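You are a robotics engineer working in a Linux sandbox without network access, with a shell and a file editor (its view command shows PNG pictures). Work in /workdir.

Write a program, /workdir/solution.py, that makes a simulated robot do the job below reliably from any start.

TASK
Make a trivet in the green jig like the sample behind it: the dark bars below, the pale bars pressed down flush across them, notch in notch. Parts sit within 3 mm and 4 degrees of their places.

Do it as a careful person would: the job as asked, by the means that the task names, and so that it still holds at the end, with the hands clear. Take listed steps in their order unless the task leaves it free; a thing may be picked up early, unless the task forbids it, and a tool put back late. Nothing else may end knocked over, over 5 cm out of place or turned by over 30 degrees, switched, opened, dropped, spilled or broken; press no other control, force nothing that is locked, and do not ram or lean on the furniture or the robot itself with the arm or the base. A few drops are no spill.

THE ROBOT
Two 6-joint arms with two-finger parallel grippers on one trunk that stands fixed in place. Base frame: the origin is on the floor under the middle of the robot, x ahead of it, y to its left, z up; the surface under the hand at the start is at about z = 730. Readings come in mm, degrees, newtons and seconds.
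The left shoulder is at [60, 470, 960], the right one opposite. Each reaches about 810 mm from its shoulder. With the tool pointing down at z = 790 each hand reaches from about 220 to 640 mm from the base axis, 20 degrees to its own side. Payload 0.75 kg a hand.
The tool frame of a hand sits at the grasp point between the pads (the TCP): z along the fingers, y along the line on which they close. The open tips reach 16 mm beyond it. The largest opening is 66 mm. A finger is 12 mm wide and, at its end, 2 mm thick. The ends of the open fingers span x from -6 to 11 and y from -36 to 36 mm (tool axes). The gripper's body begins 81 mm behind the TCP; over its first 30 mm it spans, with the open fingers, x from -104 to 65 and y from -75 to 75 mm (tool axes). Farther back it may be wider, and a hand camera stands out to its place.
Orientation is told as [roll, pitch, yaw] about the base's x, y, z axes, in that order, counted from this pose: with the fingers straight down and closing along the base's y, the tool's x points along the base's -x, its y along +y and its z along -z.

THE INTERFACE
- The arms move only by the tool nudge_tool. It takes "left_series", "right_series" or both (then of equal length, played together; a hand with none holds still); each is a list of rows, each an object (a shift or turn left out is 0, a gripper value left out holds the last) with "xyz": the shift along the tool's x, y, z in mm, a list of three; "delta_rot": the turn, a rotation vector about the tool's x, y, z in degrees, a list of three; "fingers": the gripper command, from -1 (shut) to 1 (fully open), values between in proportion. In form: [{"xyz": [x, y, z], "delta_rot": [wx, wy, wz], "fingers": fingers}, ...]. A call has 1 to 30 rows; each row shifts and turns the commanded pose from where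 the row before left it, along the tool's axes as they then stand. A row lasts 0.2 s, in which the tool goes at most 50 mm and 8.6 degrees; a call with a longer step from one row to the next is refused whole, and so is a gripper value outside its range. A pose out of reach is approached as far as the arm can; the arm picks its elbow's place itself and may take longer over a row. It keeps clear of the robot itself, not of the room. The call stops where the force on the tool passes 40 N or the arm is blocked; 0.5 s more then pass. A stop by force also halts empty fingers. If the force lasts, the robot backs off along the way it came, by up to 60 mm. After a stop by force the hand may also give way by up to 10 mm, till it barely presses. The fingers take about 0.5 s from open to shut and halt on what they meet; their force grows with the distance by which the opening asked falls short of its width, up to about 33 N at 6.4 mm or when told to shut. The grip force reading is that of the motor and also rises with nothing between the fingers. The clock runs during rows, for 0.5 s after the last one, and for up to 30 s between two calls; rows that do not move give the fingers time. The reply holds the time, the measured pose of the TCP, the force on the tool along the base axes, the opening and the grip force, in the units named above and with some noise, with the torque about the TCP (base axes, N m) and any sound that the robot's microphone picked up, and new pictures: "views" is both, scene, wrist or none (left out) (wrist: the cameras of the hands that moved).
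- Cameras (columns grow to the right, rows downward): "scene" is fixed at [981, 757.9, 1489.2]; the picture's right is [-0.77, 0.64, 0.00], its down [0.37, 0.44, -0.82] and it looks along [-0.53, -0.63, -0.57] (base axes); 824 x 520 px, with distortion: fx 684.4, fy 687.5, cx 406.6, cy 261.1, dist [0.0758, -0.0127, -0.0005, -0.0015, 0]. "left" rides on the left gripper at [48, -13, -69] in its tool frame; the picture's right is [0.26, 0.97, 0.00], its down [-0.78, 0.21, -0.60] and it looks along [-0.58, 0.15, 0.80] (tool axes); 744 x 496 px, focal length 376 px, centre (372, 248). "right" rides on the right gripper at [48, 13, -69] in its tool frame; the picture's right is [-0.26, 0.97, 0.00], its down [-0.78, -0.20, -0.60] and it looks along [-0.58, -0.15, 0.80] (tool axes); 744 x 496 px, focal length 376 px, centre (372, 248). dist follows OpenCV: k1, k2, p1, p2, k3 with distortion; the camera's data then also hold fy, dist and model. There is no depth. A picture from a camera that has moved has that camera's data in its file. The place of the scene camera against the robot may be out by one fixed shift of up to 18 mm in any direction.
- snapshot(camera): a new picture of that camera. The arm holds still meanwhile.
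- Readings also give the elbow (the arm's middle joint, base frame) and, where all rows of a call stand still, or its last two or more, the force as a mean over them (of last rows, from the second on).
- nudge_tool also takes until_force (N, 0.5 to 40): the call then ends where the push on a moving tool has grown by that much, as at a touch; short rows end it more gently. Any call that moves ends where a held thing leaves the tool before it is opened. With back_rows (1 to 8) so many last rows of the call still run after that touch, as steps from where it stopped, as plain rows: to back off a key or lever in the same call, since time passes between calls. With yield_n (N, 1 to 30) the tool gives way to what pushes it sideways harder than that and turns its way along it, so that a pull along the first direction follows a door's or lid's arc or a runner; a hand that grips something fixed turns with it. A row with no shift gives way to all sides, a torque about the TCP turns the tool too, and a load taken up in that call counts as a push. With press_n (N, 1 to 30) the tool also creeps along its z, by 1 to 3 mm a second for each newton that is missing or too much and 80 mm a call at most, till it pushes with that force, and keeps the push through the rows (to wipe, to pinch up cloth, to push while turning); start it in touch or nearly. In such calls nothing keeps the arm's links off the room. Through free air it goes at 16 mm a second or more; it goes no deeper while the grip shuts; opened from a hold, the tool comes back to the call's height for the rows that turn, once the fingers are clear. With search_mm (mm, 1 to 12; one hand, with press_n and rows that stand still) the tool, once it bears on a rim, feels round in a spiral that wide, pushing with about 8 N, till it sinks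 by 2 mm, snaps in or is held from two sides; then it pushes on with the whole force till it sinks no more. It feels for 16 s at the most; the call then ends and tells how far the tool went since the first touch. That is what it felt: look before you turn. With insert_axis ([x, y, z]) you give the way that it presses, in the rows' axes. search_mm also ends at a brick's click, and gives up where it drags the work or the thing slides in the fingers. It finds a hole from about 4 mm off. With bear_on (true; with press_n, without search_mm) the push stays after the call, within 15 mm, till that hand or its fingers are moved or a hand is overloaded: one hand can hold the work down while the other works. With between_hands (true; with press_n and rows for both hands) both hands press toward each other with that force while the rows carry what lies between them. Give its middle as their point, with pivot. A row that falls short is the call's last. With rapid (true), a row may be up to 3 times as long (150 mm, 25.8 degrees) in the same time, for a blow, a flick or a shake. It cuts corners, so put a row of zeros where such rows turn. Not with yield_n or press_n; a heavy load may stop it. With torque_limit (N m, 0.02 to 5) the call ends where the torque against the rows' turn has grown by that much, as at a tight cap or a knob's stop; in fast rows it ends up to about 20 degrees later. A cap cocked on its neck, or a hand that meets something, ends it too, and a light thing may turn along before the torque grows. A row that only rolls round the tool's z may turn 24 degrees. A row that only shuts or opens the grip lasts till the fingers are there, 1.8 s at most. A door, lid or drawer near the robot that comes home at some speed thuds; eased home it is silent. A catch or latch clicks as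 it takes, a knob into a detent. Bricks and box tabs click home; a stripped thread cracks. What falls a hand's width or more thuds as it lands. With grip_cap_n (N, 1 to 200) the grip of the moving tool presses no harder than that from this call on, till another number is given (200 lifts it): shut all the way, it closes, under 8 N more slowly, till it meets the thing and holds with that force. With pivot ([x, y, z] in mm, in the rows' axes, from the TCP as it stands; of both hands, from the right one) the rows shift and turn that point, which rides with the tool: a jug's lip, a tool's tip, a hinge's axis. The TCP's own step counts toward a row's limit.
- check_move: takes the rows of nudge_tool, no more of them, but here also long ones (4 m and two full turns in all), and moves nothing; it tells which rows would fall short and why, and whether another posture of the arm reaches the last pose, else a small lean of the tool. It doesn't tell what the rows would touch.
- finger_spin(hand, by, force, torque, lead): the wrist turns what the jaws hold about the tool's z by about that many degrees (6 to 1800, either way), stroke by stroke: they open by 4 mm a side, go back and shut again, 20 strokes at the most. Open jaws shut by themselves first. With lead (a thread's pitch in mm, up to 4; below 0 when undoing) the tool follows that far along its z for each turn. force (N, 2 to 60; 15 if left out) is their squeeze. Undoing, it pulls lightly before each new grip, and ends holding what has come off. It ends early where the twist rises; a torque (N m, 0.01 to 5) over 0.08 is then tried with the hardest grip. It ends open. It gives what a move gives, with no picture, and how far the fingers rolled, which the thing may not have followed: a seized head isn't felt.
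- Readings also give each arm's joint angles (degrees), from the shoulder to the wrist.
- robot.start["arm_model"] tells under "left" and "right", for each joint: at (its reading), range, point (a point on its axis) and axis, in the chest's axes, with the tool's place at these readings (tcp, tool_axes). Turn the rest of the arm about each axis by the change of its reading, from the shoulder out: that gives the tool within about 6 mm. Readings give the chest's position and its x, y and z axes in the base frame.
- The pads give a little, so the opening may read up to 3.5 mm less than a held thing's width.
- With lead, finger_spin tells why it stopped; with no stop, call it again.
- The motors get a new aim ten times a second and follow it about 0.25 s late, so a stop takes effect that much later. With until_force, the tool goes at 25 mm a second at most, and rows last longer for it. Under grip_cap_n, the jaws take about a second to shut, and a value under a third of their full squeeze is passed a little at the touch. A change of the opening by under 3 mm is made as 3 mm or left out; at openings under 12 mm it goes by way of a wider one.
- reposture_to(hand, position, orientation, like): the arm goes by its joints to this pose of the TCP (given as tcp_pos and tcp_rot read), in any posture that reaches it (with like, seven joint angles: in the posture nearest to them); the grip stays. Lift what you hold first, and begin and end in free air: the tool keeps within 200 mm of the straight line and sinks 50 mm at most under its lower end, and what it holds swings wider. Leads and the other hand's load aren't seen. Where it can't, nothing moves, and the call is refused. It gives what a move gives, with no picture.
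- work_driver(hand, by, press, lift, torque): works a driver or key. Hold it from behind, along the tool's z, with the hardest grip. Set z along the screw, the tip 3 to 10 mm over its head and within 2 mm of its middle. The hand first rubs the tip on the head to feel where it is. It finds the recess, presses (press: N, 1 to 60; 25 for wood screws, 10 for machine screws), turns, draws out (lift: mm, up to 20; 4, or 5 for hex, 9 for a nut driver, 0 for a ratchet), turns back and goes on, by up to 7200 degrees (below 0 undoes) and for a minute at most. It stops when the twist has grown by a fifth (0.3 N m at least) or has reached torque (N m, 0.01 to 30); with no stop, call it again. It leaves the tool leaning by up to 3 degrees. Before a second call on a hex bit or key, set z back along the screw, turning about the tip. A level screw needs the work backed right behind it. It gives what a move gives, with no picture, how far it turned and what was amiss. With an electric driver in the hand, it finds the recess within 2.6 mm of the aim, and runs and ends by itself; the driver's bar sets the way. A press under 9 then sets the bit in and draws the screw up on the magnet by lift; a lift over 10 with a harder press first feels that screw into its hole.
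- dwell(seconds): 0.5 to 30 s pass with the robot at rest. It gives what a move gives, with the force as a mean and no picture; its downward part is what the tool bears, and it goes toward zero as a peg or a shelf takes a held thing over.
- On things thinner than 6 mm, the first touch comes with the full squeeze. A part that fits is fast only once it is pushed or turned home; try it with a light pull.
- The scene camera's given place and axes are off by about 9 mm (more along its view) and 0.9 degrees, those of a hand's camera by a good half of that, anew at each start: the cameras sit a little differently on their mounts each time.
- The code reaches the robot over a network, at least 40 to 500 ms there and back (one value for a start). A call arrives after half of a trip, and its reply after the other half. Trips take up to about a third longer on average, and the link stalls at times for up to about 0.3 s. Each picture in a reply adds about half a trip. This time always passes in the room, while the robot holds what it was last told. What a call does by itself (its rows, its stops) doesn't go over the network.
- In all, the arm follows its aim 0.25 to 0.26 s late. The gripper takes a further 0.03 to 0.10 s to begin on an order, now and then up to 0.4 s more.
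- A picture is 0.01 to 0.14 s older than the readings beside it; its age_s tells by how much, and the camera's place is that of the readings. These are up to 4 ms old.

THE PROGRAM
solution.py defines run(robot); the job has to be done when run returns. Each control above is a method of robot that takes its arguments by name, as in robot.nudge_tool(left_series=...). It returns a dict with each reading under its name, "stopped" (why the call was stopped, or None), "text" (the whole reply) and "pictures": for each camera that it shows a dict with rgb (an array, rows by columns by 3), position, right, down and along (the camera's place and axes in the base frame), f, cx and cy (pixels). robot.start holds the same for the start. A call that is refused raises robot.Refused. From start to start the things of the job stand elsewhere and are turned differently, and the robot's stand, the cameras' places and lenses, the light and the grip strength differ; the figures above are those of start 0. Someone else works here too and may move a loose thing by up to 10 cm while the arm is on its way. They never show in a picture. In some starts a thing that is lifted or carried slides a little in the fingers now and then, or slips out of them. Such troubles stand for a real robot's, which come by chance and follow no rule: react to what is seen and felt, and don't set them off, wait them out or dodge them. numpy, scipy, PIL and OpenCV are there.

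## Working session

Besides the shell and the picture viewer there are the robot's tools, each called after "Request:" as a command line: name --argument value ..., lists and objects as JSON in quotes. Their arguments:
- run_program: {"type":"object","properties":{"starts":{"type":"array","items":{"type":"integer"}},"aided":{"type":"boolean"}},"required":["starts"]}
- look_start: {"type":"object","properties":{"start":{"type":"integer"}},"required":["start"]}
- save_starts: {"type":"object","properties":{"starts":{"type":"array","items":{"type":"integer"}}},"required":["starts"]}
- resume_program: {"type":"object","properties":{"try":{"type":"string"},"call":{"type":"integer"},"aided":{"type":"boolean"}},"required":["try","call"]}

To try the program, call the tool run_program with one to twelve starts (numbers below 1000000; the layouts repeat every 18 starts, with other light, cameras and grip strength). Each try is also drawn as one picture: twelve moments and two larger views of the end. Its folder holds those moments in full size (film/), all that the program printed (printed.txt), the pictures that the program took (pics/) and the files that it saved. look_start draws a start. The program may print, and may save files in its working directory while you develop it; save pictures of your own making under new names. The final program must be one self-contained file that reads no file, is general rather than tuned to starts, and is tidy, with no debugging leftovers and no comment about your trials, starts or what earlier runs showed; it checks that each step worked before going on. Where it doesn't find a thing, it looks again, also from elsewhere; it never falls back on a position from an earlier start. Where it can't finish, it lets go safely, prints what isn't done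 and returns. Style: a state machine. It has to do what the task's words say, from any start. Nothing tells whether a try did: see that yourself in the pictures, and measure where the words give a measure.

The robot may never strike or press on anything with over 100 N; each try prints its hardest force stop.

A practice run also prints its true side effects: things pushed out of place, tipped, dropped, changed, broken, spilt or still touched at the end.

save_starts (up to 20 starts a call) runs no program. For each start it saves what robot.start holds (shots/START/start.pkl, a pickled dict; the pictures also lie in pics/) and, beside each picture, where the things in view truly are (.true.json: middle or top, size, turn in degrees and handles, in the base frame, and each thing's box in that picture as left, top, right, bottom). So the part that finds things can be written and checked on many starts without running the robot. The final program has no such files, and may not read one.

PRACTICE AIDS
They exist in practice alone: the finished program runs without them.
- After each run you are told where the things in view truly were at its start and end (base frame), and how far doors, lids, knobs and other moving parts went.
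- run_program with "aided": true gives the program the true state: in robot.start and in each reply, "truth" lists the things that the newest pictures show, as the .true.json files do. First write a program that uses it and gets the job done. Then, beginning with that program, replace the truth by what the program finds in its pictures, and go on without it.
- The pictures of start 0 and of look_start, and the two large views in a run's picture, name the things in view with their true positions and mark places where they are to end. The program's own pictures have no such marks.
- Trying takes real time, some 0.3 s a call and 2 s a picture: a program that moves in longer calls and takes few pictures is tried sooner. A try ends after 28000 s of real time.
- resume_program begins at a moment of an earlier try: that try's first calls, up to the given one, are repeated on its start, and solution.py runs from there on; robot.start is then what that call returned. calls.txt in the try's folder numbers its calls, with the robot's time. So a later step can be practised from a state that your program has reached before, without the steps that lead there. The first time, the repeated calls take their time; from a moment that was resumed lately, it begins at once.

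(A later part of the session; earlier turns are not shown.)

View /workdir/pics/m146.png

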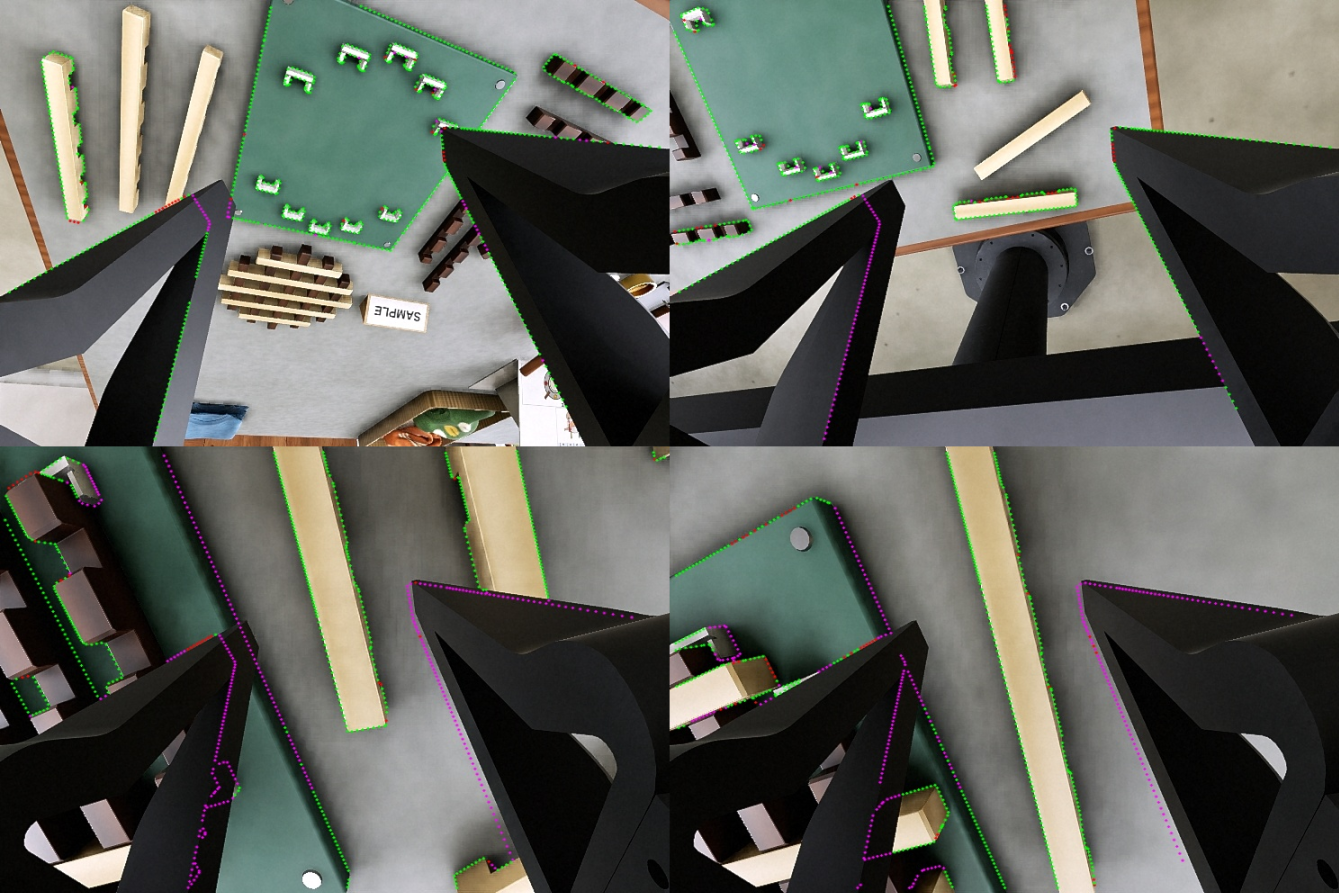

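```bash
cd /workdir; ls; wc -l src/*; ls runs | tail -30; cat dev/mk
```

```text
__pycache__
dev
pics
runs
shots
solution.py
src
start0
  101 src/a_head.py
  100 src/b_shapes.py
  191 src/c_pictures.py
   84 src/d_belief.py
  272 src/e_arm.py
  161 src/f_world.py
  217 src/g_search.py
  310 src/h_plans.py
  579 src/i_job.py
 2015 total
014_start121
014_start122
017_start123
017_start124
017_start125
017_start126
017_start127
017_start128
017_start129
017_start130
017_start131
017_start132
017_start133
017_start134
018_start119
018_start125
018_start129
018_start134
019_start135
019_start136
019_start137
019_start138
019_start139
019_start140
019_start141
019_start142
019_start143
019_start146
019_start161
019_start179
#!/bin/bash
cd /workdir; cat src/[a-z]_*.py dev/dbg.py dev/trace.py "$@" > solution.py; python3 -m py_compile solution.py
```

```bash
cd /workdir; cat src/a_head.py src/b_shapes.py src/c_pictures.py src/d_belief.py
```

```text
"""Builds the cross-lap trivet in the green jig.

Lengths are in mm and angles in radians. Poses are 4 x 4 matrices in the base frame.
"""
import contextlib
import enum
import itertools
from collections import namedtuple

import cv2
import numpy as np
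from scipy.spatial import ConvexHull
from scipy.spatial.transform import Rotation

DEG = np.pi / 180
SIDES = ("left", "right")
TABLE, GREEN, WHITE, DARK, PALE, BLACK = range(6)
HIDDEN = -1

TABLE_Z = 730.0
PLATE_HALF = np.array([127.7, 111.8])
PLATE_HEIGHT = 12.0
HOLDER_HEIGHT = 8.2
PITCH = 38.0
BAR_WIDTH, BAR_HEIGHT = 14.0, 18.0
NOTCH_WIDTH, NOTCH_CHAMFER = 15.0, 1.5
LANE_LENGTHS = (124.0, 190.0, 218.0, 190.0, 124.0)
FINGERTIP = np.array([3.7, 0.0, 16.0])
FULL_OPENING = 66.0
HAND_CORNERS = np.array([(x, y, -81) for x in (-30, 15, 58) for y in (-76, -38, 0, 38, 76)]
                        + [(x, y, -48) for x in (-24, 31) for y in (-42, 42)]
                        + [(-104, y, -97) for y in (-24, 24)] + [(48, 0, -64), FINGERTIP], float)
CHEST_FRONT, CHEST_TOP = 174.0, 850.0


# ---------------------------------------------------------------- poses

def turn(vector):
    return cv2.Rodrigues(np.asarray(vector, float))[0]


def turn_vector(rotation):
    return Rotation.from_matrix(rotation).as_rotvec()


def pose(rotation=np.eye(3), place=(0, 0, 0)):
    result = np.eye(4)
    result[:3, :3], result[:3, 3] = rotation, place
    return result


def flat_pose(x, y, z, yaw=0.0):
    return pose(turn([0, 0, yaw]), (x, y, z))


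def rolled(angle):
    return pose(turn([angle, 0, 0]))


def inverse(frame):
    return pose(frame[:3, :3].T, -frame[:3, :3].T @ frame[:3, 3])


def carry(frame, points):
    return np.asarray(points) @ frame[:3, :3].T + frame[:3, 3]


def nudged(frame, twist):
    """The frame shifted by twist[:3] and turned about its own origin by twist[3:]."""
    return pose(turn(twist[3:]) @ frame[:3, :3], frame[:3, 3] + twist[:3])


def raised(frame, height):
    return pose(frame[:3, :3], frame[:3, 3] + [0, 0, height])


def backed(tool, distance):
    return tool @ pose(place=(0, 0, -distance))


def yaw_of(frame):
    return np.arctan2(frame[1, 0], frame[0, 0])


def twist_between(start, end):
    return np.r_[end[:3, 3] - start[:3, 3], turn_vector(end[:3, :3] @ start[:3, :3].T)]


def lever(arm):
    """Matrix that moves the reference point of a twist by `arm`."""
    x, y, z = arm
    result = np.eye(6)
    result[:3, 3:] = [[0, z, -y], [-z, 0, x], [y, -x, 0]]
    return result


def spread(shift, angle):
    """Six standard deviations from those of the shift (mm) and of the turn (degrees)."""
    return np.r_[np.ones(3) * shift, np.ones(3) * angle * DEG]


# ---------------------------------------------------------------- shapes

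class Solid:
    """A union of convex pieces of one material, with points sampled along their edges."""

    def __init__(self, material, pieces):
        self.material = material
        self.pieces = []
        samples = []
        for corners in map(np.array, pieces):
            planes = np.unique(ConvexHull(corners).equations.round(5) + 0.0, axis=0)
            self.pieces.append((corners, planes))
            touching = np.abs(corners @ planes[:, :3].T + planes[:, 3]) < 0.01
            for i, j in itertools.combinations(range(len(corners)), 2):
                faces = planes[touching[i] & touching[j], :3]
                if len(faces) < 2 or material == HIDDEN:
                    continue
                edge = corners[j] - corners[i]
                length = np.linalg.norm(edge)
                count = max(1, int(length))
                rank = np.arange(count)
                points = corners[i] + np.outer((rank + 0.5) / count, edge)
                shared = np.tile(np.r_[edge / length, faces[0], faces[-1]], (count, 1))
                samples.append(np.c_[points, shared, rank - count // 2])
        samples = np.vstack(samples) if samples else np.zeros((0, 13))
        self.points, self.tangents, self.face_a, self.face_b, rank = np.hsplit(samples, [3, 6, 9, 12])
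        self.rank = rank[:, 0]


def block(xs, ys, zs):
    return list(itertools.product(xs, ys, zs))


def plate_solid():
    rim = ((0, -PLATE_HEIGHT), (0, -0.8), (0.8, 0))
    return Solid(GREEN, [[(sx * (PLATE_HALF[0] - inset), sy * (PLATE_HALF[1] - inset), z)
                          for sx in (-1, 1) for sy in (-1, 1) for inset, z in rim]])


def holders_solid():
    def wall(thickness):
        return (0, 0), (thickness, 0), (thickness, HOLDER_HEIGHT), (2, HOLDER_HEIGHT), (0, HOLDER_HEIGHT - 3)

    pieces = []
    for (lane, length), sx in itertools.product(enumerate(LANE_LENGTHS), (-1, 1)):
        y, end = (lane - 2) * PITCH, length / 2 + 0.4
        pieces.append([(sx * (end + u), y + v, z) for u, z in wall(5.2) for v in (-11.5, 11.5)])
        pieces += [[(sx * x, y + sy * (7.3 + u), z) for u, z in wall(4.2) for x in (end - 8, end)]
                   for sy in (-1, 1)]
    return Solid(WHITE, pieces)


def notch_places(length):
    count = 3 if length < 150 else 5
    return (np.arange(count) - count // 2) * PITCH


def bar_solid(material, length):
    """A bar along x, about its middle, as it lies in the trivet: dark with notches up, pale with notches down."""
    faces, top, cut = (-BAR_WIDTH / 2, BAR_WIDTH / 2), BAR_HEIGHT / 2, NOTCH_CHAMFER
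    notches = notch_places(length)
    pieces = [block((-length / 2, length / 2), faces, (-top, 0))]
    for a, b in zip(np.r_[-length / 2, notches + NOTCH_WIDTH / 2], np.r_[notches - NOTCH_WIDTH / 2, length / 2]):
        profile = [(a, 0), (b, 0)]
        profile += [(a, top)] if a == -length / 2 else [(a, top - cut), (a + cut, top)]
        profile += [(b, top)] if b == length / 2 else [(b, top - cut), (b - cut, top)]
        pieces.append([(x, y, z) for x, z in profile for y in faces])
    return Solid(material, [np.array(piece) * [1, 1, 1 if material == DARK else -1] for piece in pieces])


def quarter_turn(frame):
    """The roll about a bar's length that brings its uppermost face to +z."""
    return rolled(np.round(np.arctan2(-frame[2, 1], frame[2, 2]) / (np.pi / 2)) * np.pi / 2)


def face_frame(frame):
    return frame @ quarter_turn(frame)


def is_upright(frame):
    return quarter_turn(frame)[2, 2] > 0.5


def section(frame):
    """The width and the height of a bar that lies like this."""
    return (BAR_WIDTH, BAR_HEIGHT) if abs(quarter_turn(frame)[2, 2]) > 0.5 else (BAR_HEIGHT, BAR_WIDTH)


FINGER = np.array(block((-1.2, 8.7), (0, 1.8), [16]) + block((-21.8, 20.3), (5.7, 27.4), [-42]))
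KNUCKLE = np.array([(x, side, z) for x, y, z in ((16, 5, -33), (29, 6.4, -42), (33, 8, -60), (-26, 6.5, -60),
                                                 (-19, 5, -36)) for side in (y, 32)])
FINGER_SOLIDS = {sign: (Solid(BLACK, [FINGER * [1, sign, 1]]), Solid(HIDDEN, [KNUCKLE * [1, sign, 1]]))
                 for sign in (-1, 1)}
SAMPLE_SOLID = Solid(HIDDEN, [[(130 * np.cos(a), 130 * np.sin(a), z)
                               for a in np.arange(12) * np.pi / 6 for z in (0, BAR_HEIGHT)]])
PALM_SOLID = Solid(HIDDEN, [block((-55, 65), (-80, 80), (-150, -78)), block((-110, -40), (-35, 35), (-160, -78)),
                            block((-45, 45), (-45, 45), (-240, -78))])
LINK_SOLID = Solid(HIDDEN, [block((-45, 45), (-45, 45), (-45, 350))])


# ---------------------------------------------------------------- pictures

class View:
    """One picture. Image points are kept as x / z and y / z in the camera's frame."""

    def __init__(self, camera, picture):
        self.camera = camera
        self.rgb = picture["rgb"].astype(np.float32)
        self.size = np.array(self.rgb.shape[1::-1])
        self.focal = picture["f"]
        self.scale = np.array([picture["f"], picture.get("fy", picture["f"])])
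        self.centre = np.array([picture["cx"], picture["cy"]]) - 0.5
        self.distortion = picture.get("dist")
        self.pinned = None

    def pixels(self, spots):
        if self.distortion is not None:
            k1, k2, p1, p2, k3 = self.distortion
            x, y = spots[..., 0], spots[..., 1]
            r2 = np.minimum(x * x + y * y, 2.0)
            gain = 1 + r2 * (k1 + r2 * (k2 + r2 * k3))
            spots = np.stack([x * gain + 2 * p1 * x * y + p2 * (r2 + 2 * x * x),
                              y * gain + p1 * (r2 + 2 * y * y) + 2 * p2 * x * y], -1)
        return spots * self.scale + self.centre

    def shows(self, spots, margin=5):
        pixels = self.pixels(spots)
        return ((pixels > margin) & (pixels < self.size - 1 - margin)).all(-1)

    def colours(self, spots):
        pixels = self.pixels(spots).astype(np.float32)
        return cv2.remap(self.rgb, pixels[..., 0], pixels[..., 1], cv2.INTER_LINEAR,
                         borderMode=cv2.BORDER_REPLICATE)


def told_pose(picture):
    axes = np.array([picture["right"], picture["down"], picture["along"]]).T
    return pose(Rotation.from_matrix(axes).as_matrix(), picture["position"])


def table_tints(view, eye):
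    """The logarithm of the grey table's colour over its green part, in a list that is empty if little of it shows."""
    points = carry(inverse(eye), block(np.arange(320, 760, 6), np.arange(-240, 360, 6), [TABLE_Z]))
    spots = points[:, :2] / np.maximum(points[:, 2:], 1.0)
    colours = view.colours(spots[None])[0, view.shows(spots)]
    colours = colours[(colours.min(1) > 80) & (colours.max(1) < 245)]
    tints, usual = np.log(colours / colours[:, 1:2]), np.zeros(3)
    for radius in (0.2, 0.1, 0.06, 0.04):
        near = tints[np.linalg.norm(tints - usual, axis=1) < radius]
        if len(near) < 200:
            return []
        usual = np.median(near, 0)
    return [usual]


def above(value, level, softness):
    return 0.5 + 0.5 * np.tanh((value - level) / (2 * softness))


def likeness(colours):
    """How much each colour looks like each of the materials, from 0 to 1."""
    r, g, b = np.moveaxis(colours + 8, -1, 0)
    red, yellow, light = np.log(r / g), np.log(g / b), g - 8
    green = np.maximum(above(g - r, 13, 2), above(-red, 0.24, 0.025))
    brown = above(red, 0.15, 0.035) * above(red - yellow, -0.1, 0.04) * above(-light, -120, 15)
    pale = above((r + g) / 2 - b, 23, 2.5) * above(yellow - red, 0.04, 0.03) * (1 - green)
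    grey = (1 - green) * (1 - brown) * (1 - pale)
    dark = np.maximum(brown, 0.7 * above(-light, -25, 5) * (1 - green))
    black = above(-light, -70, 8) * (1 - brown) * above(red, -0.25, 0.04)
    return np.stack([grey * above(light, 45, 8), green, grey * above(light, 90, 15), dark, pale, black], -1)


def bleached(colours):
    return above(colours[..., :2].min(-1), 247, 2)


def cast_rays(spots, things):
    """Material, depth and index of the nearest of `things` (solid, pose in the camera) at each spot."""
    rays = np.c_[spots, np.ones(len(spots))]
    depth, index = np.full(len(spots), 1e9), np.full(len(spots), -1)
    for number, (solid, frame) in enumerate(things):
        for corners, planes in solid.pieces:
            corners = carry(frame, corners)
            if corners[:, 2].max() < 1:
                continue
            near = np.arange(len(spots))
            if corners[:, 2].min() > 1:
                outline = corners[:, :2] / corners[:, 2:]
                (x0, y0), (x1, y1) = outline.min(0), outline.max(0)
                near = near[(rays[:, 0] > x0) & (rays[:, 0] < x1) & (rays[:, 1] > y0) & (rays[:, 1] < y1)]
                if not len(near):
                    continue
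            normals = planes[:, :3] @ frame[:3, :3].T
            slope = normals @ rays[near].T + 1e-12
            crossing = (normals @ frame[:3, 3] - planes[:, 3])[:, None] / slope
            enter = np.where(slope < 0, crossing, -1e9).max(0)
            leave = np.where(slope > 0, crossing, 1e9).min(0)
            hit = (enter < leave) & (enter > 0) & (enter < depth[near])
            depth[near[hit]], index[near[hit]] = enter[hit], number
    materials = np.array([solid.material for solid, _ in things] + [TABLE])
    return materials[index], depth, index


class Outline:
    """The points where the chosen things should show an edge against another material.

    A dark face at a grazing angle mirrors what lies behind it, so its edge may show anywhere across it."""

    ALIKE = ((TABLE, WHITE), (DARK, BLACK), (WHITE, PALE))

    def __init__(self, view, things, chosen, spacing=5.0):
        found = np.vstack([self.rim(view, things[number], number, spacing) for number in chosen])
        points, normals, owner = found[:, :3], found[:, 3:5], found[:, 5].astype(int)
        inner = np.array([solid.material for solid, _ in things])[owner]
        steps = np.array([-2.5, -0.2, 0.2, 2.5])[:, None, None] / view.focal
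        probes = points[:, :2] / points[:, 2:] + steps * normals
        material, depth, index = (a.reshape(4, -1) for a in cast_rays(probes.reshape(-1, 2), things))
        outer = material[2]
        keep = ((index[1] == owner) & (material[0] == inner) & (outer != inner) & (material[3] == outer)
                & (outer != HIDDEN) & (depth[2] > 0.99 * points[:, 2] - 0.5))
        for a, b in self.ALIKE:
            keep &= ~((inner == a) & (outer == b) | (inner == b) & (outer == a))
        self.view = view
        self.points, self.normals, self.owner = points[keep], normals[keep], owner[keep]
        self.inner, self.outer = inner[keep], outer[keep]
        mirror, magnification = found[keep, 6], view.focal / self.points[:, 2]
        self.sharp = mirror == 0
        self.tolerance = np.hypot(1.1, (0.35 + mirror) * magnification)

    @staticmethod
    def rim(view, thing, number, spacing):
        solid, frame = thing
        eye = inverse(frame)[:3, 3] - solid.points
        facing_a, facing_b = (eye * solid.face_a).sum(1), (eye * solid.face_b).sum(1)
        points = carry(frame, solid.points)
        on_rim = (facing_a * facing_b < 0) & (points[:, 2] > 15)
        squareness = (np.maximum(facing_a, facing_b) / np.linalg.norm(eye, axis=1))[on_rim]
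        mirror = BAR_HEIGHT * squareness * ((solid.material == DARK) & (squareness > 0.025) & (squareness < 0.2))
        points = points[on_rim]
        spots = points[:, :2] / points[:, 2:]

        def in_picture(directions):
            directions = directions[on_rim] @ frame[:3, :3].T
            return (directions[:, :2] - spots * directions[:, 2:]) / points[:, 2:]

        along = in_picture(solid.tangents)
        stretch = np.linalg.norm(along, axis=1) + 1e-9
        normals = along[:, ::-1] * [-1, 1] / stretch[:, None]
        normals *= np.sign((normals * in_picture(solid.face_a + solid.face_b)).sum(1))[:, None]
        stride = np.clip(np.round(spacing / (stretch * view.focal)), 1, 30)
        keep = view.shows(spots) & (solid.rank[on_rim] % stride == 0)
        return np.c_[points, normals, np.full(len(points), number), mirror][keep]

    def sensitivity(self, camera):
        """Pixels that each point moves along its normal per twist about the camera, in base axes."""
        depth = self.points[:, 2:]
        slope = np.c_[self.normals, -(self.normals * self.points[:, :2]).sum(1, keepdims=True) / depth]
        slope = slope / depth * self.view.focal @ camera[:3, :3].T
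        return np.c_[slope, np.cross(self.points @ camera[:3, :3].T, slope)]

    def seek(self, reach):
        """Offset in pixels and quality of the best matching edge within `reach` of each point."""
        count = len(self.points)
        if not count:
            return np.zeros(0), np.zeros(0)
        reach = (np.ones(count) * reach)[:, None]
        widest = int(np.ceil(reach.max()))
        steps = np.arange(-widest - 4.0, widest + 5.0)
        normals = self.normals[:, None] / self.view.focal
        line = (self.points[:, :2] / self.points[:, 2:])[:, None] + steps[:, None] * normals
        sideways = normals[..., ::-1] * [1, -1]
        colours = sum(self.view.colours(line + k * sideways) for k in (-1, 0, 1)) / 3
        rows, like = np.arange(count), likeness(colours)
        inside, outside = like[rows, :, self.inner], like[rows, :, self.outer]
        finger, wood = self.inner == BLACK, np.isin(self.inner, (DARK, PALE))
        glare, shadow = 0.4 * like[..., TABLE], 0.7 * (1 - inside) * above(-colours[..., 1], -55, 8)
        inside[wood], outside[wood] = np.maximum(inside, glare)[wood], np.maximum(outside, shadow)[wood]
        washed_out = bleached(colours) * (self.inner == PALE)[:, None]
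        inside, outside = np.maximum(inside, 0.9 * washed_out), outside * (1 - 0.5 * washed_out)
        outside[finger] = above(colours[finger, :, 1], 70, 8)
        fitting = (inside[:, 1:-7] + inside[:, 2:-6]) * (outside[:, 6:-2] + outside[:, 7:-1]) / 4
        contrast = np.linalg.norm(colours[:, 4:-2] - colours[:, 2:-4], axis=2)
        before, here, after = contrast[:, :-2], contrast[:, 1:-1], contrast[:, 2:]
        steps = steps[4:-4]
        quality = fitting * (here >= before) * (here >= after) * here / (here + 25) * (np.abs(steps) <= reach)
        best = (quality * np.exp(-0.5 * (steps / (reach + 1)) ** 2)).argmax(1)
        before, here, after, quality = (a[rows, best] for a in (before, here, after, quality))
        fraction = np.clip(0.5 * (before - after) / np.minimum(before - 2 * here + after, -1e-6), -0.5, 0.5)
        return steps[best] + fraction, np.where(quality > 0.15, quality, 0.0)


# ---------------------------------------------------------------- what is believed

class Belief:
    """One Gaussian over the errors of all uncertain quantities."""

    def __init__(self):
        self.quantities = []
        self.covariance = np.zeros((0, 0))

    def add(self, quantity, deviations):
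        first = len(self.covariance)
        quantity.slot = slice(first, first + len(deviations))
        self.quantities.append(quantity)
        self.covariance = np.pad(self.covariance, (0, len(deviations)))
        self.loosen(quantity, deviations)
        return quantity

    def loosen(self, quantity, deviations, keep=1.0):
        """Keeps that share of the quantity's present error and adds doubt: per part, or as rows of directions."""
        rows = np.diag(deviations) if np.ndim(deviations) == 1 else deviations
        self.covariance[quantity.slot] *= keep
        self.covariance[:, quantity.slot] *= keep
        self.covariance[quantity.slot, quantity.slot] += rows.T @ rows

    def correct(self, change):
        for quantity in self.quantities:
            quantity.correct(change[quantity.slot])

    def saved(self):
        return self.covariance.copy(), [quantity.value.copy() for quantity in self.quantities]

    def restore(self, saved):
        self.covariance = saved[0].copy()
        for quantity, value in zip(self.quantities, saved[1]):
            quantity.value = value.copy()


class Numbers:
    def __init__(self, count):
        self.value = np.zeros(count)

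    def correct(self, change):
        self.value = self.value + change


class Body:
    """An uncertain pose, in the base frame or in the tool frame of the arm that carries it."""

    def __init__(self, value, solids=(), arm=None):
        self.value, self.solids, self.arm = value, solids, arm
        self.known = False

    def correct(self, change):
        self.value = nudged(self.value, change)

    @property
    def pose(self):
        return self.arm.tool @ self.value if self.arm else self.value

    def motion(self, point, size):
        """Its twist about `point` per error of the believed quantities."""
        result = self.arm.motion(point, size) if self.arm else np.zeros((6, size))
        axes = self.arm.tool[:3, :3] if self.arm else np.eye(3)
        result[:, self.slot] += lever(point - self.pose[:3, 3]) @ np.kron(np.eye(2), axes)
        return result


class Bar(Body):
    def __init__(self, material, length):
        super().__init__(np.eye(4), (bar_solid(material, length),))
        self.material, self.length = material, length
        self.ends = np.array([[-length / 2, 0, 0], [length / 2, 0, 0]])
        self.lane, self.jams = None, 0
        self.failed_grips = []
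        self.last_place = None
        self.searches = 0
        self.name = "%s %d mm bar" % ("dark" if material == DARK else "pale", length)

    def lose(self):
        """Marks the bar as one to be looked for, first where it last was."""
        self.last_place = np.r_[self.pose[:2, 3], TABLE_Z]
        self.arm, self.lane, self.known, self.searches = None, None, False, 0
```

```bash
cd /workdir; cat src/e_arm.py src/f_world.py
```

```text
# ---------------------------------------------------------------- arms

class Chain:
    """The kinematics of one arm, as its readings count."""

    JOINTS = [0, 1, 3, 4, 5, 6]

    def __init__(self, start, side):
        model, chest = start["arm_model"][side], np.array(start["chest position"]).round()
        self.home = np.array(model["at"])[self.JOINTS] * DEG
        self.limits = np.array(model["range"])[self.JOINTS] * DEG
        self.points = np.array(model["point"])[self.JOINTS] + chest
        axes = np.array(model["axis"])[self.JOINTS]
        self.axes = axes / np.linalg.norm(axes, axis=1)[:, None]
        self.tool = pose(Rotation.from_matrix(np.array(model["tool_axes"]).T).as_matrix(), model["tcp"] + chest)
        self.shoulder = self.points[1]

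    def solve(self, joints):
        """The tool's pose, the Jacobian at the TCP and a point on each joint's axis."""
        rotation, shift, axes, points = np.eye(3), np.zeros(3), [], []
        for axis, point, angle in zip(self.axes, self.points, joints - self.home):
            axes.append(rotation @ axis)
            points.append(rotation @ point + shift)
            rotation = rotation @ turn(axis * angle)
            shift = points[-1] - rotation @ point
        tool, axes, points = pose(rotation, shift) @ self.tool, np.array(axes), np.array(points)
        return tool, np.vstack([np.cross(axes, tool[:3, 3] - points).T, axes.T]), points

    def forward(self, joints):
        return self.solve(joints)[0]

    def guess(self, tool):
        """Joint angles near those of the elbow-up posture for this pose; None beyond the arm's length."""
        upper, fore = (np.linalg.norm(self.points[b] - self.points[a]) for a, b in ((1, 2), (2, 4)))

        def angles(wrist):
            x, y, z = wrist - self.shoulder
            span = np.linalg.norm([x, y, z])
            bend = np.arccos(np.clip((span ** 2 - upper ** 2 - fore ** 2) / (2 * upper * fore), -1, 1))
            return np.array([np.arctan2(y, x) * self.axes[0, 2], np.arccos(z / span) - bend / 2, bend])

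        wrist = tool[:3, 3] - np.linalg.norm(self.tool[:3, 3] - self.points[4]) * tool[:3, 2]
        if np.linalg.norm(wrist - self.shoulder) > upper + fore - 1:
            return None
        joints = np.r_[self.home[:3] + angles(wrist) - angles(self.points[4]), 0, np.pi / 2, 0]
        joints[4] = np.pi - joints[1] - joints[2]
        level = self.forward(joints)
        x, y, _ = level[:3, :3].T @ tool[:3, 0]
        joints[5] = np.arctan2(y, x) * np.sign(self.axes[5] @ self.tool[:3, 2])
        return joints

    def backward(self, tool, joints=None):
        """Joint angles for this pose, or None."""
        joints = self.guess(tool) if joints is None else joints
        for _ in range(0 if joints is None else 25):
            now, jacobian, _ = self.solve(joints)
            step = np.linalg.lstsq(jacobian, twist_between(now, tool), rcond=None)[0]
            largest = np.abs(step).max()
            joints = joints + step / max(1.0, largest / 0.3)
            if largest < 1e-5:
                joints[5] = (joints[5] + np.pi) % (2 * np.pi) - np.pi
                return joints
        return None

    def slack(self, joints):
        """The least angle left to a joint's end, a stretched elbow or a straight wrist."""
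        if joints is None:
            return -np.inf
        return min((joints - self.limits[:, 0]).min(), (self.limits[:, 1] - joints).min(),
                   (joints[2] - 20 * DEG) / 2, joints[4] - 12 * DEG)


class Stopped(Exception):
    """A move ended early."""


class Arm:
    """One arm: where its tool truly is, and moves that allow for its soft, sticking joints."""

    WOBBLE = spread(1.1, 0.2)
    FRICTION = np.array([0.13, 1.1, 0.25, 0.15, 0.15, 0.15]) * DEG
    WRIST = np.arange(6) >= 3
    STIFFNESS = np.array([43, 265, 227, 10, 37, 10]) * 1000.0

    def __init__(self, world, side):
        start, belief = world.robot.start, world.belief
        self.world, self.side = world, side
        self.chain = Chain(start, side)
        self.offsets = belief.add(Numbers(6), np.array([1.3, 1.3, 1.3, 3, 3, 3]) * DEG)
        self.sag = belief.add(Numbers(6), np.array([0, 0.5, 0.7, 0.7, 0.7, 0]) * DEG)
        self.wobble = belief.add(Numbers(6), self.WOBBLE)
        self.joints = self.chain.home
        self.read(start)
        mount = inverse(self.chain.forward(self.joints)) @ told_pose(start["pictures"][side])
        self.camera = belief.add(Body(mount, arm=self), spread(4.5, 0.4))
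        self.aim, self.view = self.joints.copy(), None
        self.droop = np.array([0, 0.7, 0, 0, 0.2, 0]) * DEG
        self.outward = 1 if side == "left" else -1

    def read(self, reply):
        before = self.joints
        told = pose(Rotation.from_euler("xyz", reply[self.side + "_tcp_rot"], degrees=True).as_matrix()
                    @ np.diag([-1.0, 1.0, -1.0]), reply[self.side + "_tcp_pos"])
        coarse = np.array(reply[self.side + "_joint angles"])[Chain.JOINTS] * DEG
        tool, jacobian, _ = self.chain.solve(coarse)
        noise = spread(0.12, 0.07)
        system = np.vstack([jacobian / noise[:, None], np.eye(6) / (0.035 * DEG)])
        step = np.linalg.lstsq(system, np.r_[twist_between(tool, told) / noise, np.zeros(6)], rcond=None)[0]
        self.joints = coarse + np.clip(step, -0.1 * DEG, 0.1 * DEG)
        self.opening = reply[self.side + "_grip_width"]
        keep = 0.97 * np.exp(-np.linalg.norm(self.joints - before) / (30 * DEG))
        self.wobble.value = self.wobble.value * keep
        self.world.belief.loosen(self.wobble, self.WOBBLE * np.sqrt(1 - keep ** 2), keep)

    # Where the tool is.

    def load(self, joints):
        """Each joint's lever to the hand's weight, as a share of half a metre."""
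        tool, jacobian, _ = self.chain.solve(joints)
        return -(lever(-110 * tool[:3, 2]) @ jacobian)[2] / 500

    def bent(self, joints):
        return self.offsets.value + self.sag.value * self.load(joints)

    def tool_at(self, joints):
        tool = self.chain.forward(joints + self.bent(joints))
        return nudged(raised(tool, self.world.stand.value[0]), self.wobble.value)

    @property
    def tool(self):
        return self.tool_at(self.joints)

    def joints_for(self, tool):
        """The readings at which the tool truly has this pose, or None."""
        joints = self.chain.backward(raised(nudged(tool, -self.wobble.value), -self.world.stand.value[0]))
        return None if joints is None else joints - self.bent(joints - self.offsets.value)

    def motion(self, point, size):
        """The tool's twist about `point` per error of the believed quantities."""
        tool, jacobian, _ = self.chain.solve(self.joints + self.offsets.value)
        result = np.zeros((6, size))
        result[:, self.offsets.slot] = jacobian
        result[:, self.sag.slot] = jacobian * self.load(self.joints)
        result[:, self.wobble.slot] = np.eye(6)
        result[2, self.world.stand.slot] = 1
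        return lever(point - tool[:3, 3]) @ result

    def extremes(self):
        """The corners of the hand and the ends of what it holds, in the tool frame."""
        return np.vstack([HAND_CORNERS] + [carry(bar.value, bar.ends) for bar in self.world.bars if bar.arm is self])

    def fingers(self, part):
        return [(FINGER_SOLIDS[sign][part], self.tool @ pose(place=(0, sign * self.opening / 2, 0)))
                for sign in (-1, 1)]

    def bulk(self):
        """Rough shapes of the palm and the links, which hide things from other cameras."""
        points = self.chain.solve(self.joints + self.offsets.value)[2]
        shapes = [(PALM_SOLID, self.tool)]
        for a, b in ((points[1], points[2]), (points[2], points[4])):
            rotation = Rotation.align_vectors([b - a], [[0, 0, 1]])[0].as_matrix()
            shapes.append((LINK_SOLID, pose(rotation, a)))
        return shapes

    # Moves.

    def send(self, path, opening=None, rest=1, look=False):
        """Commands the joint angles in `path`, a row each, and rests; with `look` it then takes a picture."""
        rows, last = [], self.chain.forward(self.aim)
        for joints in path:
            tool = self.chain.forward(joints)
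            step = inverse(last) @ tool
            rows.append({"xyz": step[:3, 3].tolist(), "delta_rot": (turn_vector(step[:3, :3]) / DEG).tolist()})
            last = tool
        rows += [{"xyz": [0, 0, 0]} for _ in range(rest)]
        if opening is not None:
            rows[0]["fingers"] = float(2 * opening / FULL_OPENING - 1)
        for first in range(0, len(rows), 30):
            options = {"views": "wrist"} if look and first + 30 >= len(rows) else {}
            options[self.side + "_series"] = rows[first:first + 30]
            try:
                reply = self.world.robot.nudge_tool(**options)
            except self.world.robot.Refused as refusal:
                raise Stopped(refusal)
            self.world.read(reply)
            if reply["stopped"] or "out of reach" in reply["text"]:
                self.aim = self.joints.copy()
                raise Stopped(reply["stopped"] or "out of reach")
            self.aim = [self.aim, *path[:first + 30]][-1]
        if look:
            self.view = self.world.view(self.side, reply)

    def path_to(self, aim, pace):
        """Rows from the present aim to a new one that neither dip below the two nor cut into the chest."""
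        aim = np.clip(aim, self.chain.limits[:, 0] + 0.3 * DEG, self.chain.limits[:, 1] - 0.3 * DEG)
        aim[2] = max(aim[2], 16 * DEG)
        points = self.extremes()
        first, last = (carry(self.chain.forward(joints), points) for joints in (self.aim, aim))
        room = min(chest_room(first), chest_room(last), 25)
        rates = np.array([self.chain.solve(self.aim + share * (aim - self.aim))[1] @ (aim - self.aim)
                          for share in np.linspace(0, 1, 5)])
        count = int(max(np.linalg.norm(rates[:, :3], axis=1).max() / pace,
                        np.linalg.norm(rates[:, 3:], axis=1).max() / (7 * DEG), 0.01) + 0.999)
        path = []
        for share in np.arange(1, count + 1) / count:
            joints = self.aim + share * (aim - self.aim)
            tool, jacobian, _ = self.chain.solve(joints)
            passing = carry(tool, points)
            dip = max((1 - share) * first[:, 2].min() + share * last[:, 2].min() - passing[:, 2].min(), 0)
            inside = max(room - chest_room(passing + [0, 0, dip]), 0)
            joints[1] += (dip + inside) / jacobian[2, 1]
            path.append(joints)
        return path

    def drive(self, joints, still=False, pace=34, learn=True, **options):
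        """One move to these readings. Joints marked `still` keep their present aim."""
        start = self.joints
        aim = np.where(still, self.aim, joints - self.droop + np.sign(joints - start) * self.FRICTION)
        self.send(self.path_to(aim, pace), **options)
        if learn:
            slid = np.abs(self.joints - start) > 0.12 * DEG
            self.droop += np.where(still, 0, np.where(slid, 0.85, 0.5 * ~self.WRIST)) * (self.joints - joints)

    def reading_for(self, tool):
        joints = self.joints_for(tool)
        if joints is None:
            raise Stopped("out of reach")
        return joints

    def move(self, tool, **options):
        self.drive(self.reading_for(tool), **options)

    def reaching(self, joints, point, place, free):
        """Changes the `free` joints so that as many coordinates of the tool's `point` are those of `place`."""
        joints, count = joints.copy(), len(free)
        for _ in range(4):
            tool = self.tool_at(joints)
            jacobian = lever(tool[:3, :3] @ point) @ self.chain.solve(joints)[1]
            joints[free] += np.linalg.solve(jacobian[:count, free], (place - carry(tool, point))[:count])
        return joints

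    def hover(self, goal, point, height, **options):
        """Brings `point` of the tool to `height` over where it is at `goal`, with the wrist set for the goal."""
        joints = self.reading_for(goal)
        still = self.WRIST & (np.abs(joints - self.joints) < 0.3 * DEG)
        joints = np.where(still, self.joints, joints)
        self.drive(self.reaching(joints, point, carry(raised(goal, height), point), [0, 1, 2]), still, **options)

    def creep(self, point, place, **options):
        """A fine move of `point` by the big joints. The shoulder sticks, so it is spared small steps."""
        joints = self.reaching(self.joints, point, place, [0, 1, 2])
        if -DEG < joints[1] - self.joints[1] < 0.2 * DEG:
            joints = self.reaching(self.joints, point, place, [0, 2])
        self.drive(joints, np.abs(joints - self.joints) < 0.025 * DEG, pace=10, **options)

    def push(self, joints, point, force):
        """Aims so far beyond these readings that `point` bears down with this force."""
        tool, jacobian, _ = self.chain.solve(joints + self.offsets.value)
        jacobian = lever(tool[:3, :3] @ point) @ jacobian
        bend = -force * jacobian[2] / self.STIFFNESS
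        aim = joints - self.droop + bend + np.clip(bend, -self.FRICTION, self.FRICTION)
        self.send(self.path_to(aim, 8))

    def grip(self, opening):
        self.send([], opening=opening, rest=2)


def chest_room(points):
    """How far the nearest of these points is from the slab that carries the arms."""
    return np.maximum(points[:, 0] - CHEST_FRONT, points[:, 2] - CHEST_TOP).min()


# ---------------------------------------------------------------- the world as seen

class World:
    """The arms, cameras, jig and bars, kept up to date by matching their outlines to pictures."""

    def __init__(self, robot):
        self.robot = robot
        self.belief = Belief()
        self.stand = self.belief.add(Numbers(1), [5.0])
        self.arms = {side: Arm(self, side) for side in SIDES}
        self.cameras = {side: arm.camera for side, arm in self.arms.items()}
        self.cameras["scene"] = self.belief.add(Body(told_pose(robot.start["pictures"]["scene"])), spread(16, 0.8))
        self.tints = {camera: [] for camera in self.cameras}
        self.jig = self.belief.add(Body(np.eye(4), (plate_solid(), holders_solid())), np.zeros(6))
        self.sample = self.belief.add(Body(np.eye(4), (SAMPLE_SOLID,)), np.zeros(6))
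        self.sample_strength = 0.0
        self.table_points = block(*np.outer(PLATE_HALF, [-1, 1]), [0])
        self.bars = [self.belief.add(Bar(material, length), np.zeros(6))
                     for material in (DARK, PALE) for length in LANE_LENGTHS]

    def read(self, reply):
        for arm in self.arms.values():
            arm.read(reply)

    def view(self, camera, reply):
        """A camera's picture in a reply, freed of the colour cast that its first views of the table showed."""
        picture, tints = reply["pictures"][camera], self.tints[camera]
        view = View(camera, picture)
        if len(tints) < 5:
            tints += table_tints(view, told_pose(picture))
        if tints:
            tint = np.median(tints, 0)
            view.rgb = np.minimum(view.rgb * np.exp(tint.max() - tint), 255, dtype=np.float32)
        return view

    def overview(self):
        return self.view("scene", self.robot.snapshot(camera="scene"))

    def put(self, body, frame, deviations, arm=None):
        """Forgets where a body was and takes it to be about at `frame`."""
        body.value, body.arm, body.known = frame, arm, True
        self.belief.loosen(body, deviations, keep=0.0)

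    def robot_parts(self, view):
        parts = []
        for side, arm in self.arms.items():
            parts += [(solid, frame, arm if side == view.camera else None) for solid, frame in arm.fingers(0)]
            parts += [(solid, frame, None) for solid, frame in arm.fingers(1) + arm.bulk() * (side != view.camera)]
        return parts

    def pin(self, view):
        """Notes where the camera and the arms are, so that the picture still serves after they have moved."""
        view.pinned = self.eye(view), [(solid, frame, None) for solid, frame, _ in self.robot_parts(view)]

    def eye(self, view):
        return view.pinned[0] if view.pinned else self.cameras[view.camera].pose

    def things(self, view):
        """Everything known as (solid, pose in the camera), and what carries each of them."""
        listed = [(solid, body.pose, body) for body in [self.jig, self.sample] + self.bars if body.known
                  for solid in body.solids]
        listed += view.pinned[1] if view.pinned else self.robot_parts(view)
        eye = inverse(self.eye(view))
        return [(solid, eye @ frame) for solid, frame, _ in listed], [owner for _, _, owner in listed]

    def outline(self, view, owners=None, materials=None, spacing=5.0):
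        """The expected outline of these owners, each point's owner and its pixels per believed error."""
        things, carriers = self.things(view)
        chosen = [number for number, carrier in enumerate(carriers)
                  if carrier is not None and (owners is None or carrier in owners)
                  and (materials is None or things[number][0].material in materials)]
        outline = Outline(view, things, chosen or [0], spacing)
        frame, size = self.eye(view), len(self.belief.covariance)
        own = 0 if view.pinned else self.cameras[view.camera].motion(frame[:3, 3], size)
        local = outline.sensitivity(frame)
        jacobian = np.zeros((len(local), size))
        for number in np.unique(outline.owner):
            rows = outline.owner == number
            jacobian[rows] = local[rows] @ (carriers[number].motion(frame[:3, 3], size) - own)
        return outline, np.array(carriers, object)[outline.owner], jacobian

    def absorb(self, views, owners=None, materials=None, widest=30):
        """Corrects the belief by these pictures, with an edge search that narrows from pass to pass."""
        prior = self.belief.covariance
        unit = np.eye(len(prior))
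        total, doubt, limit = np.zeros(len(prior)), prior, widest
        for _ in range(9):
            parts = []
            for view in views:
                outline, _, jacobian = self.outline(view, owners, materials)
                reach = np.clip(3 * np.sqrt(np.abs((jacobian @ doubt * jacobian).sum(1))), 3, max(limit, 3))
                offset, quality = outline.seek(reach)
                parts.append((jacobian, reach, offset, quality * outline.sharp))
            jacobian, reach, offset, quality = (np.concatenate(part) for part in zip(*parts))
            if not quality.any():
                return
            change = np.zeros(len(prior))
            for tightness in 0.75 ** np.arange(6):
                scale = np.maximum(0.6, reach / 3 * tightness)
                weight = quality / (1 + ((offset - jacobian @ change) / scale) ** 2) / (2 * scale) ** 2
                information = jacobian.T @ (jacobian * weight[:, None])
                posterior = np.linalg.solve(unit + prior @ information, prior)
                change = posterior @ (jacobian.T @ (weight * (offset + jacobian @ total))) - total
            self.belief.correct(change)
            total += change
            if reach.max() <= 3 and np.abs(jacobian @ change).max() < 0.7:
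                break
            limit = 0.65 * reach.max()
        self.belief.covariance = (posterior + posterior.T) / 2

    def agreement(self, views, *bodies):
        """The share of these bodies' expected outline that meets an edge in these pictures."""
        met, expected = 0.0, 5.0
        for view in views:
            outline, owners, _ = self.outline(view, bodies, spacing=2.5)
            offset, quality = outline.seek(np.maximum(outline.tolerance, 3))
            weight = np.where(outline.sharp, 1.0, 0.3) * np.array([owner in bodies for owner in owners], bool)
            met += weight @ ((quality > 0) & (np.abs(offset) < outline.tolerance))
            expected += weight.sum()
        return met / expected

    def register(self, view):
        """Takes in a picture from an arm that may be well off, starting with the plate, as nothing else is like it.

        Till the outlines meet, the arm's errors are doubted more and more."""
        before, fits = self.belief.saved(), []
        for doubt in (0, 0.5, 1.5):
            self.belief.loosen(self.arms[view.camera].offsets, np.full(6, doubt * DEG))
            self.absorb([view], [self.jig], [GREEN], 100)
            self.absorb([view], None, None, 40)
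            fits.append((self.agreement([view], self.jig, *self.bars) - 0.05 * doubt, self.belief.saved()))
            self.belief.restore(before)
            if fits[-1][0] > 0.75:
                break
        self.belief.restore(max(fits, key=lambda fit: fit[0])[1])

    def refit(self, views, bar, guesses, needed, enough, margin=0.0):
        """Fits the bar from each (pose, added doubt) till one agrees well enough; keeps the best, if good as needed.

        With a margin, a later guess has to be better by that much, and the other things in view are fitted too."""
        before, best, fitted = self.belief.saved(), 0.0, None
        for frame, deviations in guesses:
            bar.value = frame
            self.belief.loosen(bar, deviations)
            self.absorb(views, None if margin else [bar])
            agreement = self.agreement(views, bar)
            if agreement > best + margin:
                best, fitted = agreement, self.belief.saved()
            self.belief.restore(before)
            if best > enough:
                break
        if best <= needed:
            return 0.0
        self.belief.restore(fitted)
        return best

    def follow(self, view, bar, widths):
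        """Takes in a picture of a bar that may have shifted, allowing it each of these widths of doubt in turn."""
        return self.refit([view], bar, [(bar.value, deviations) for deviations in widths], 0.4, 0.85, 0.08)
```

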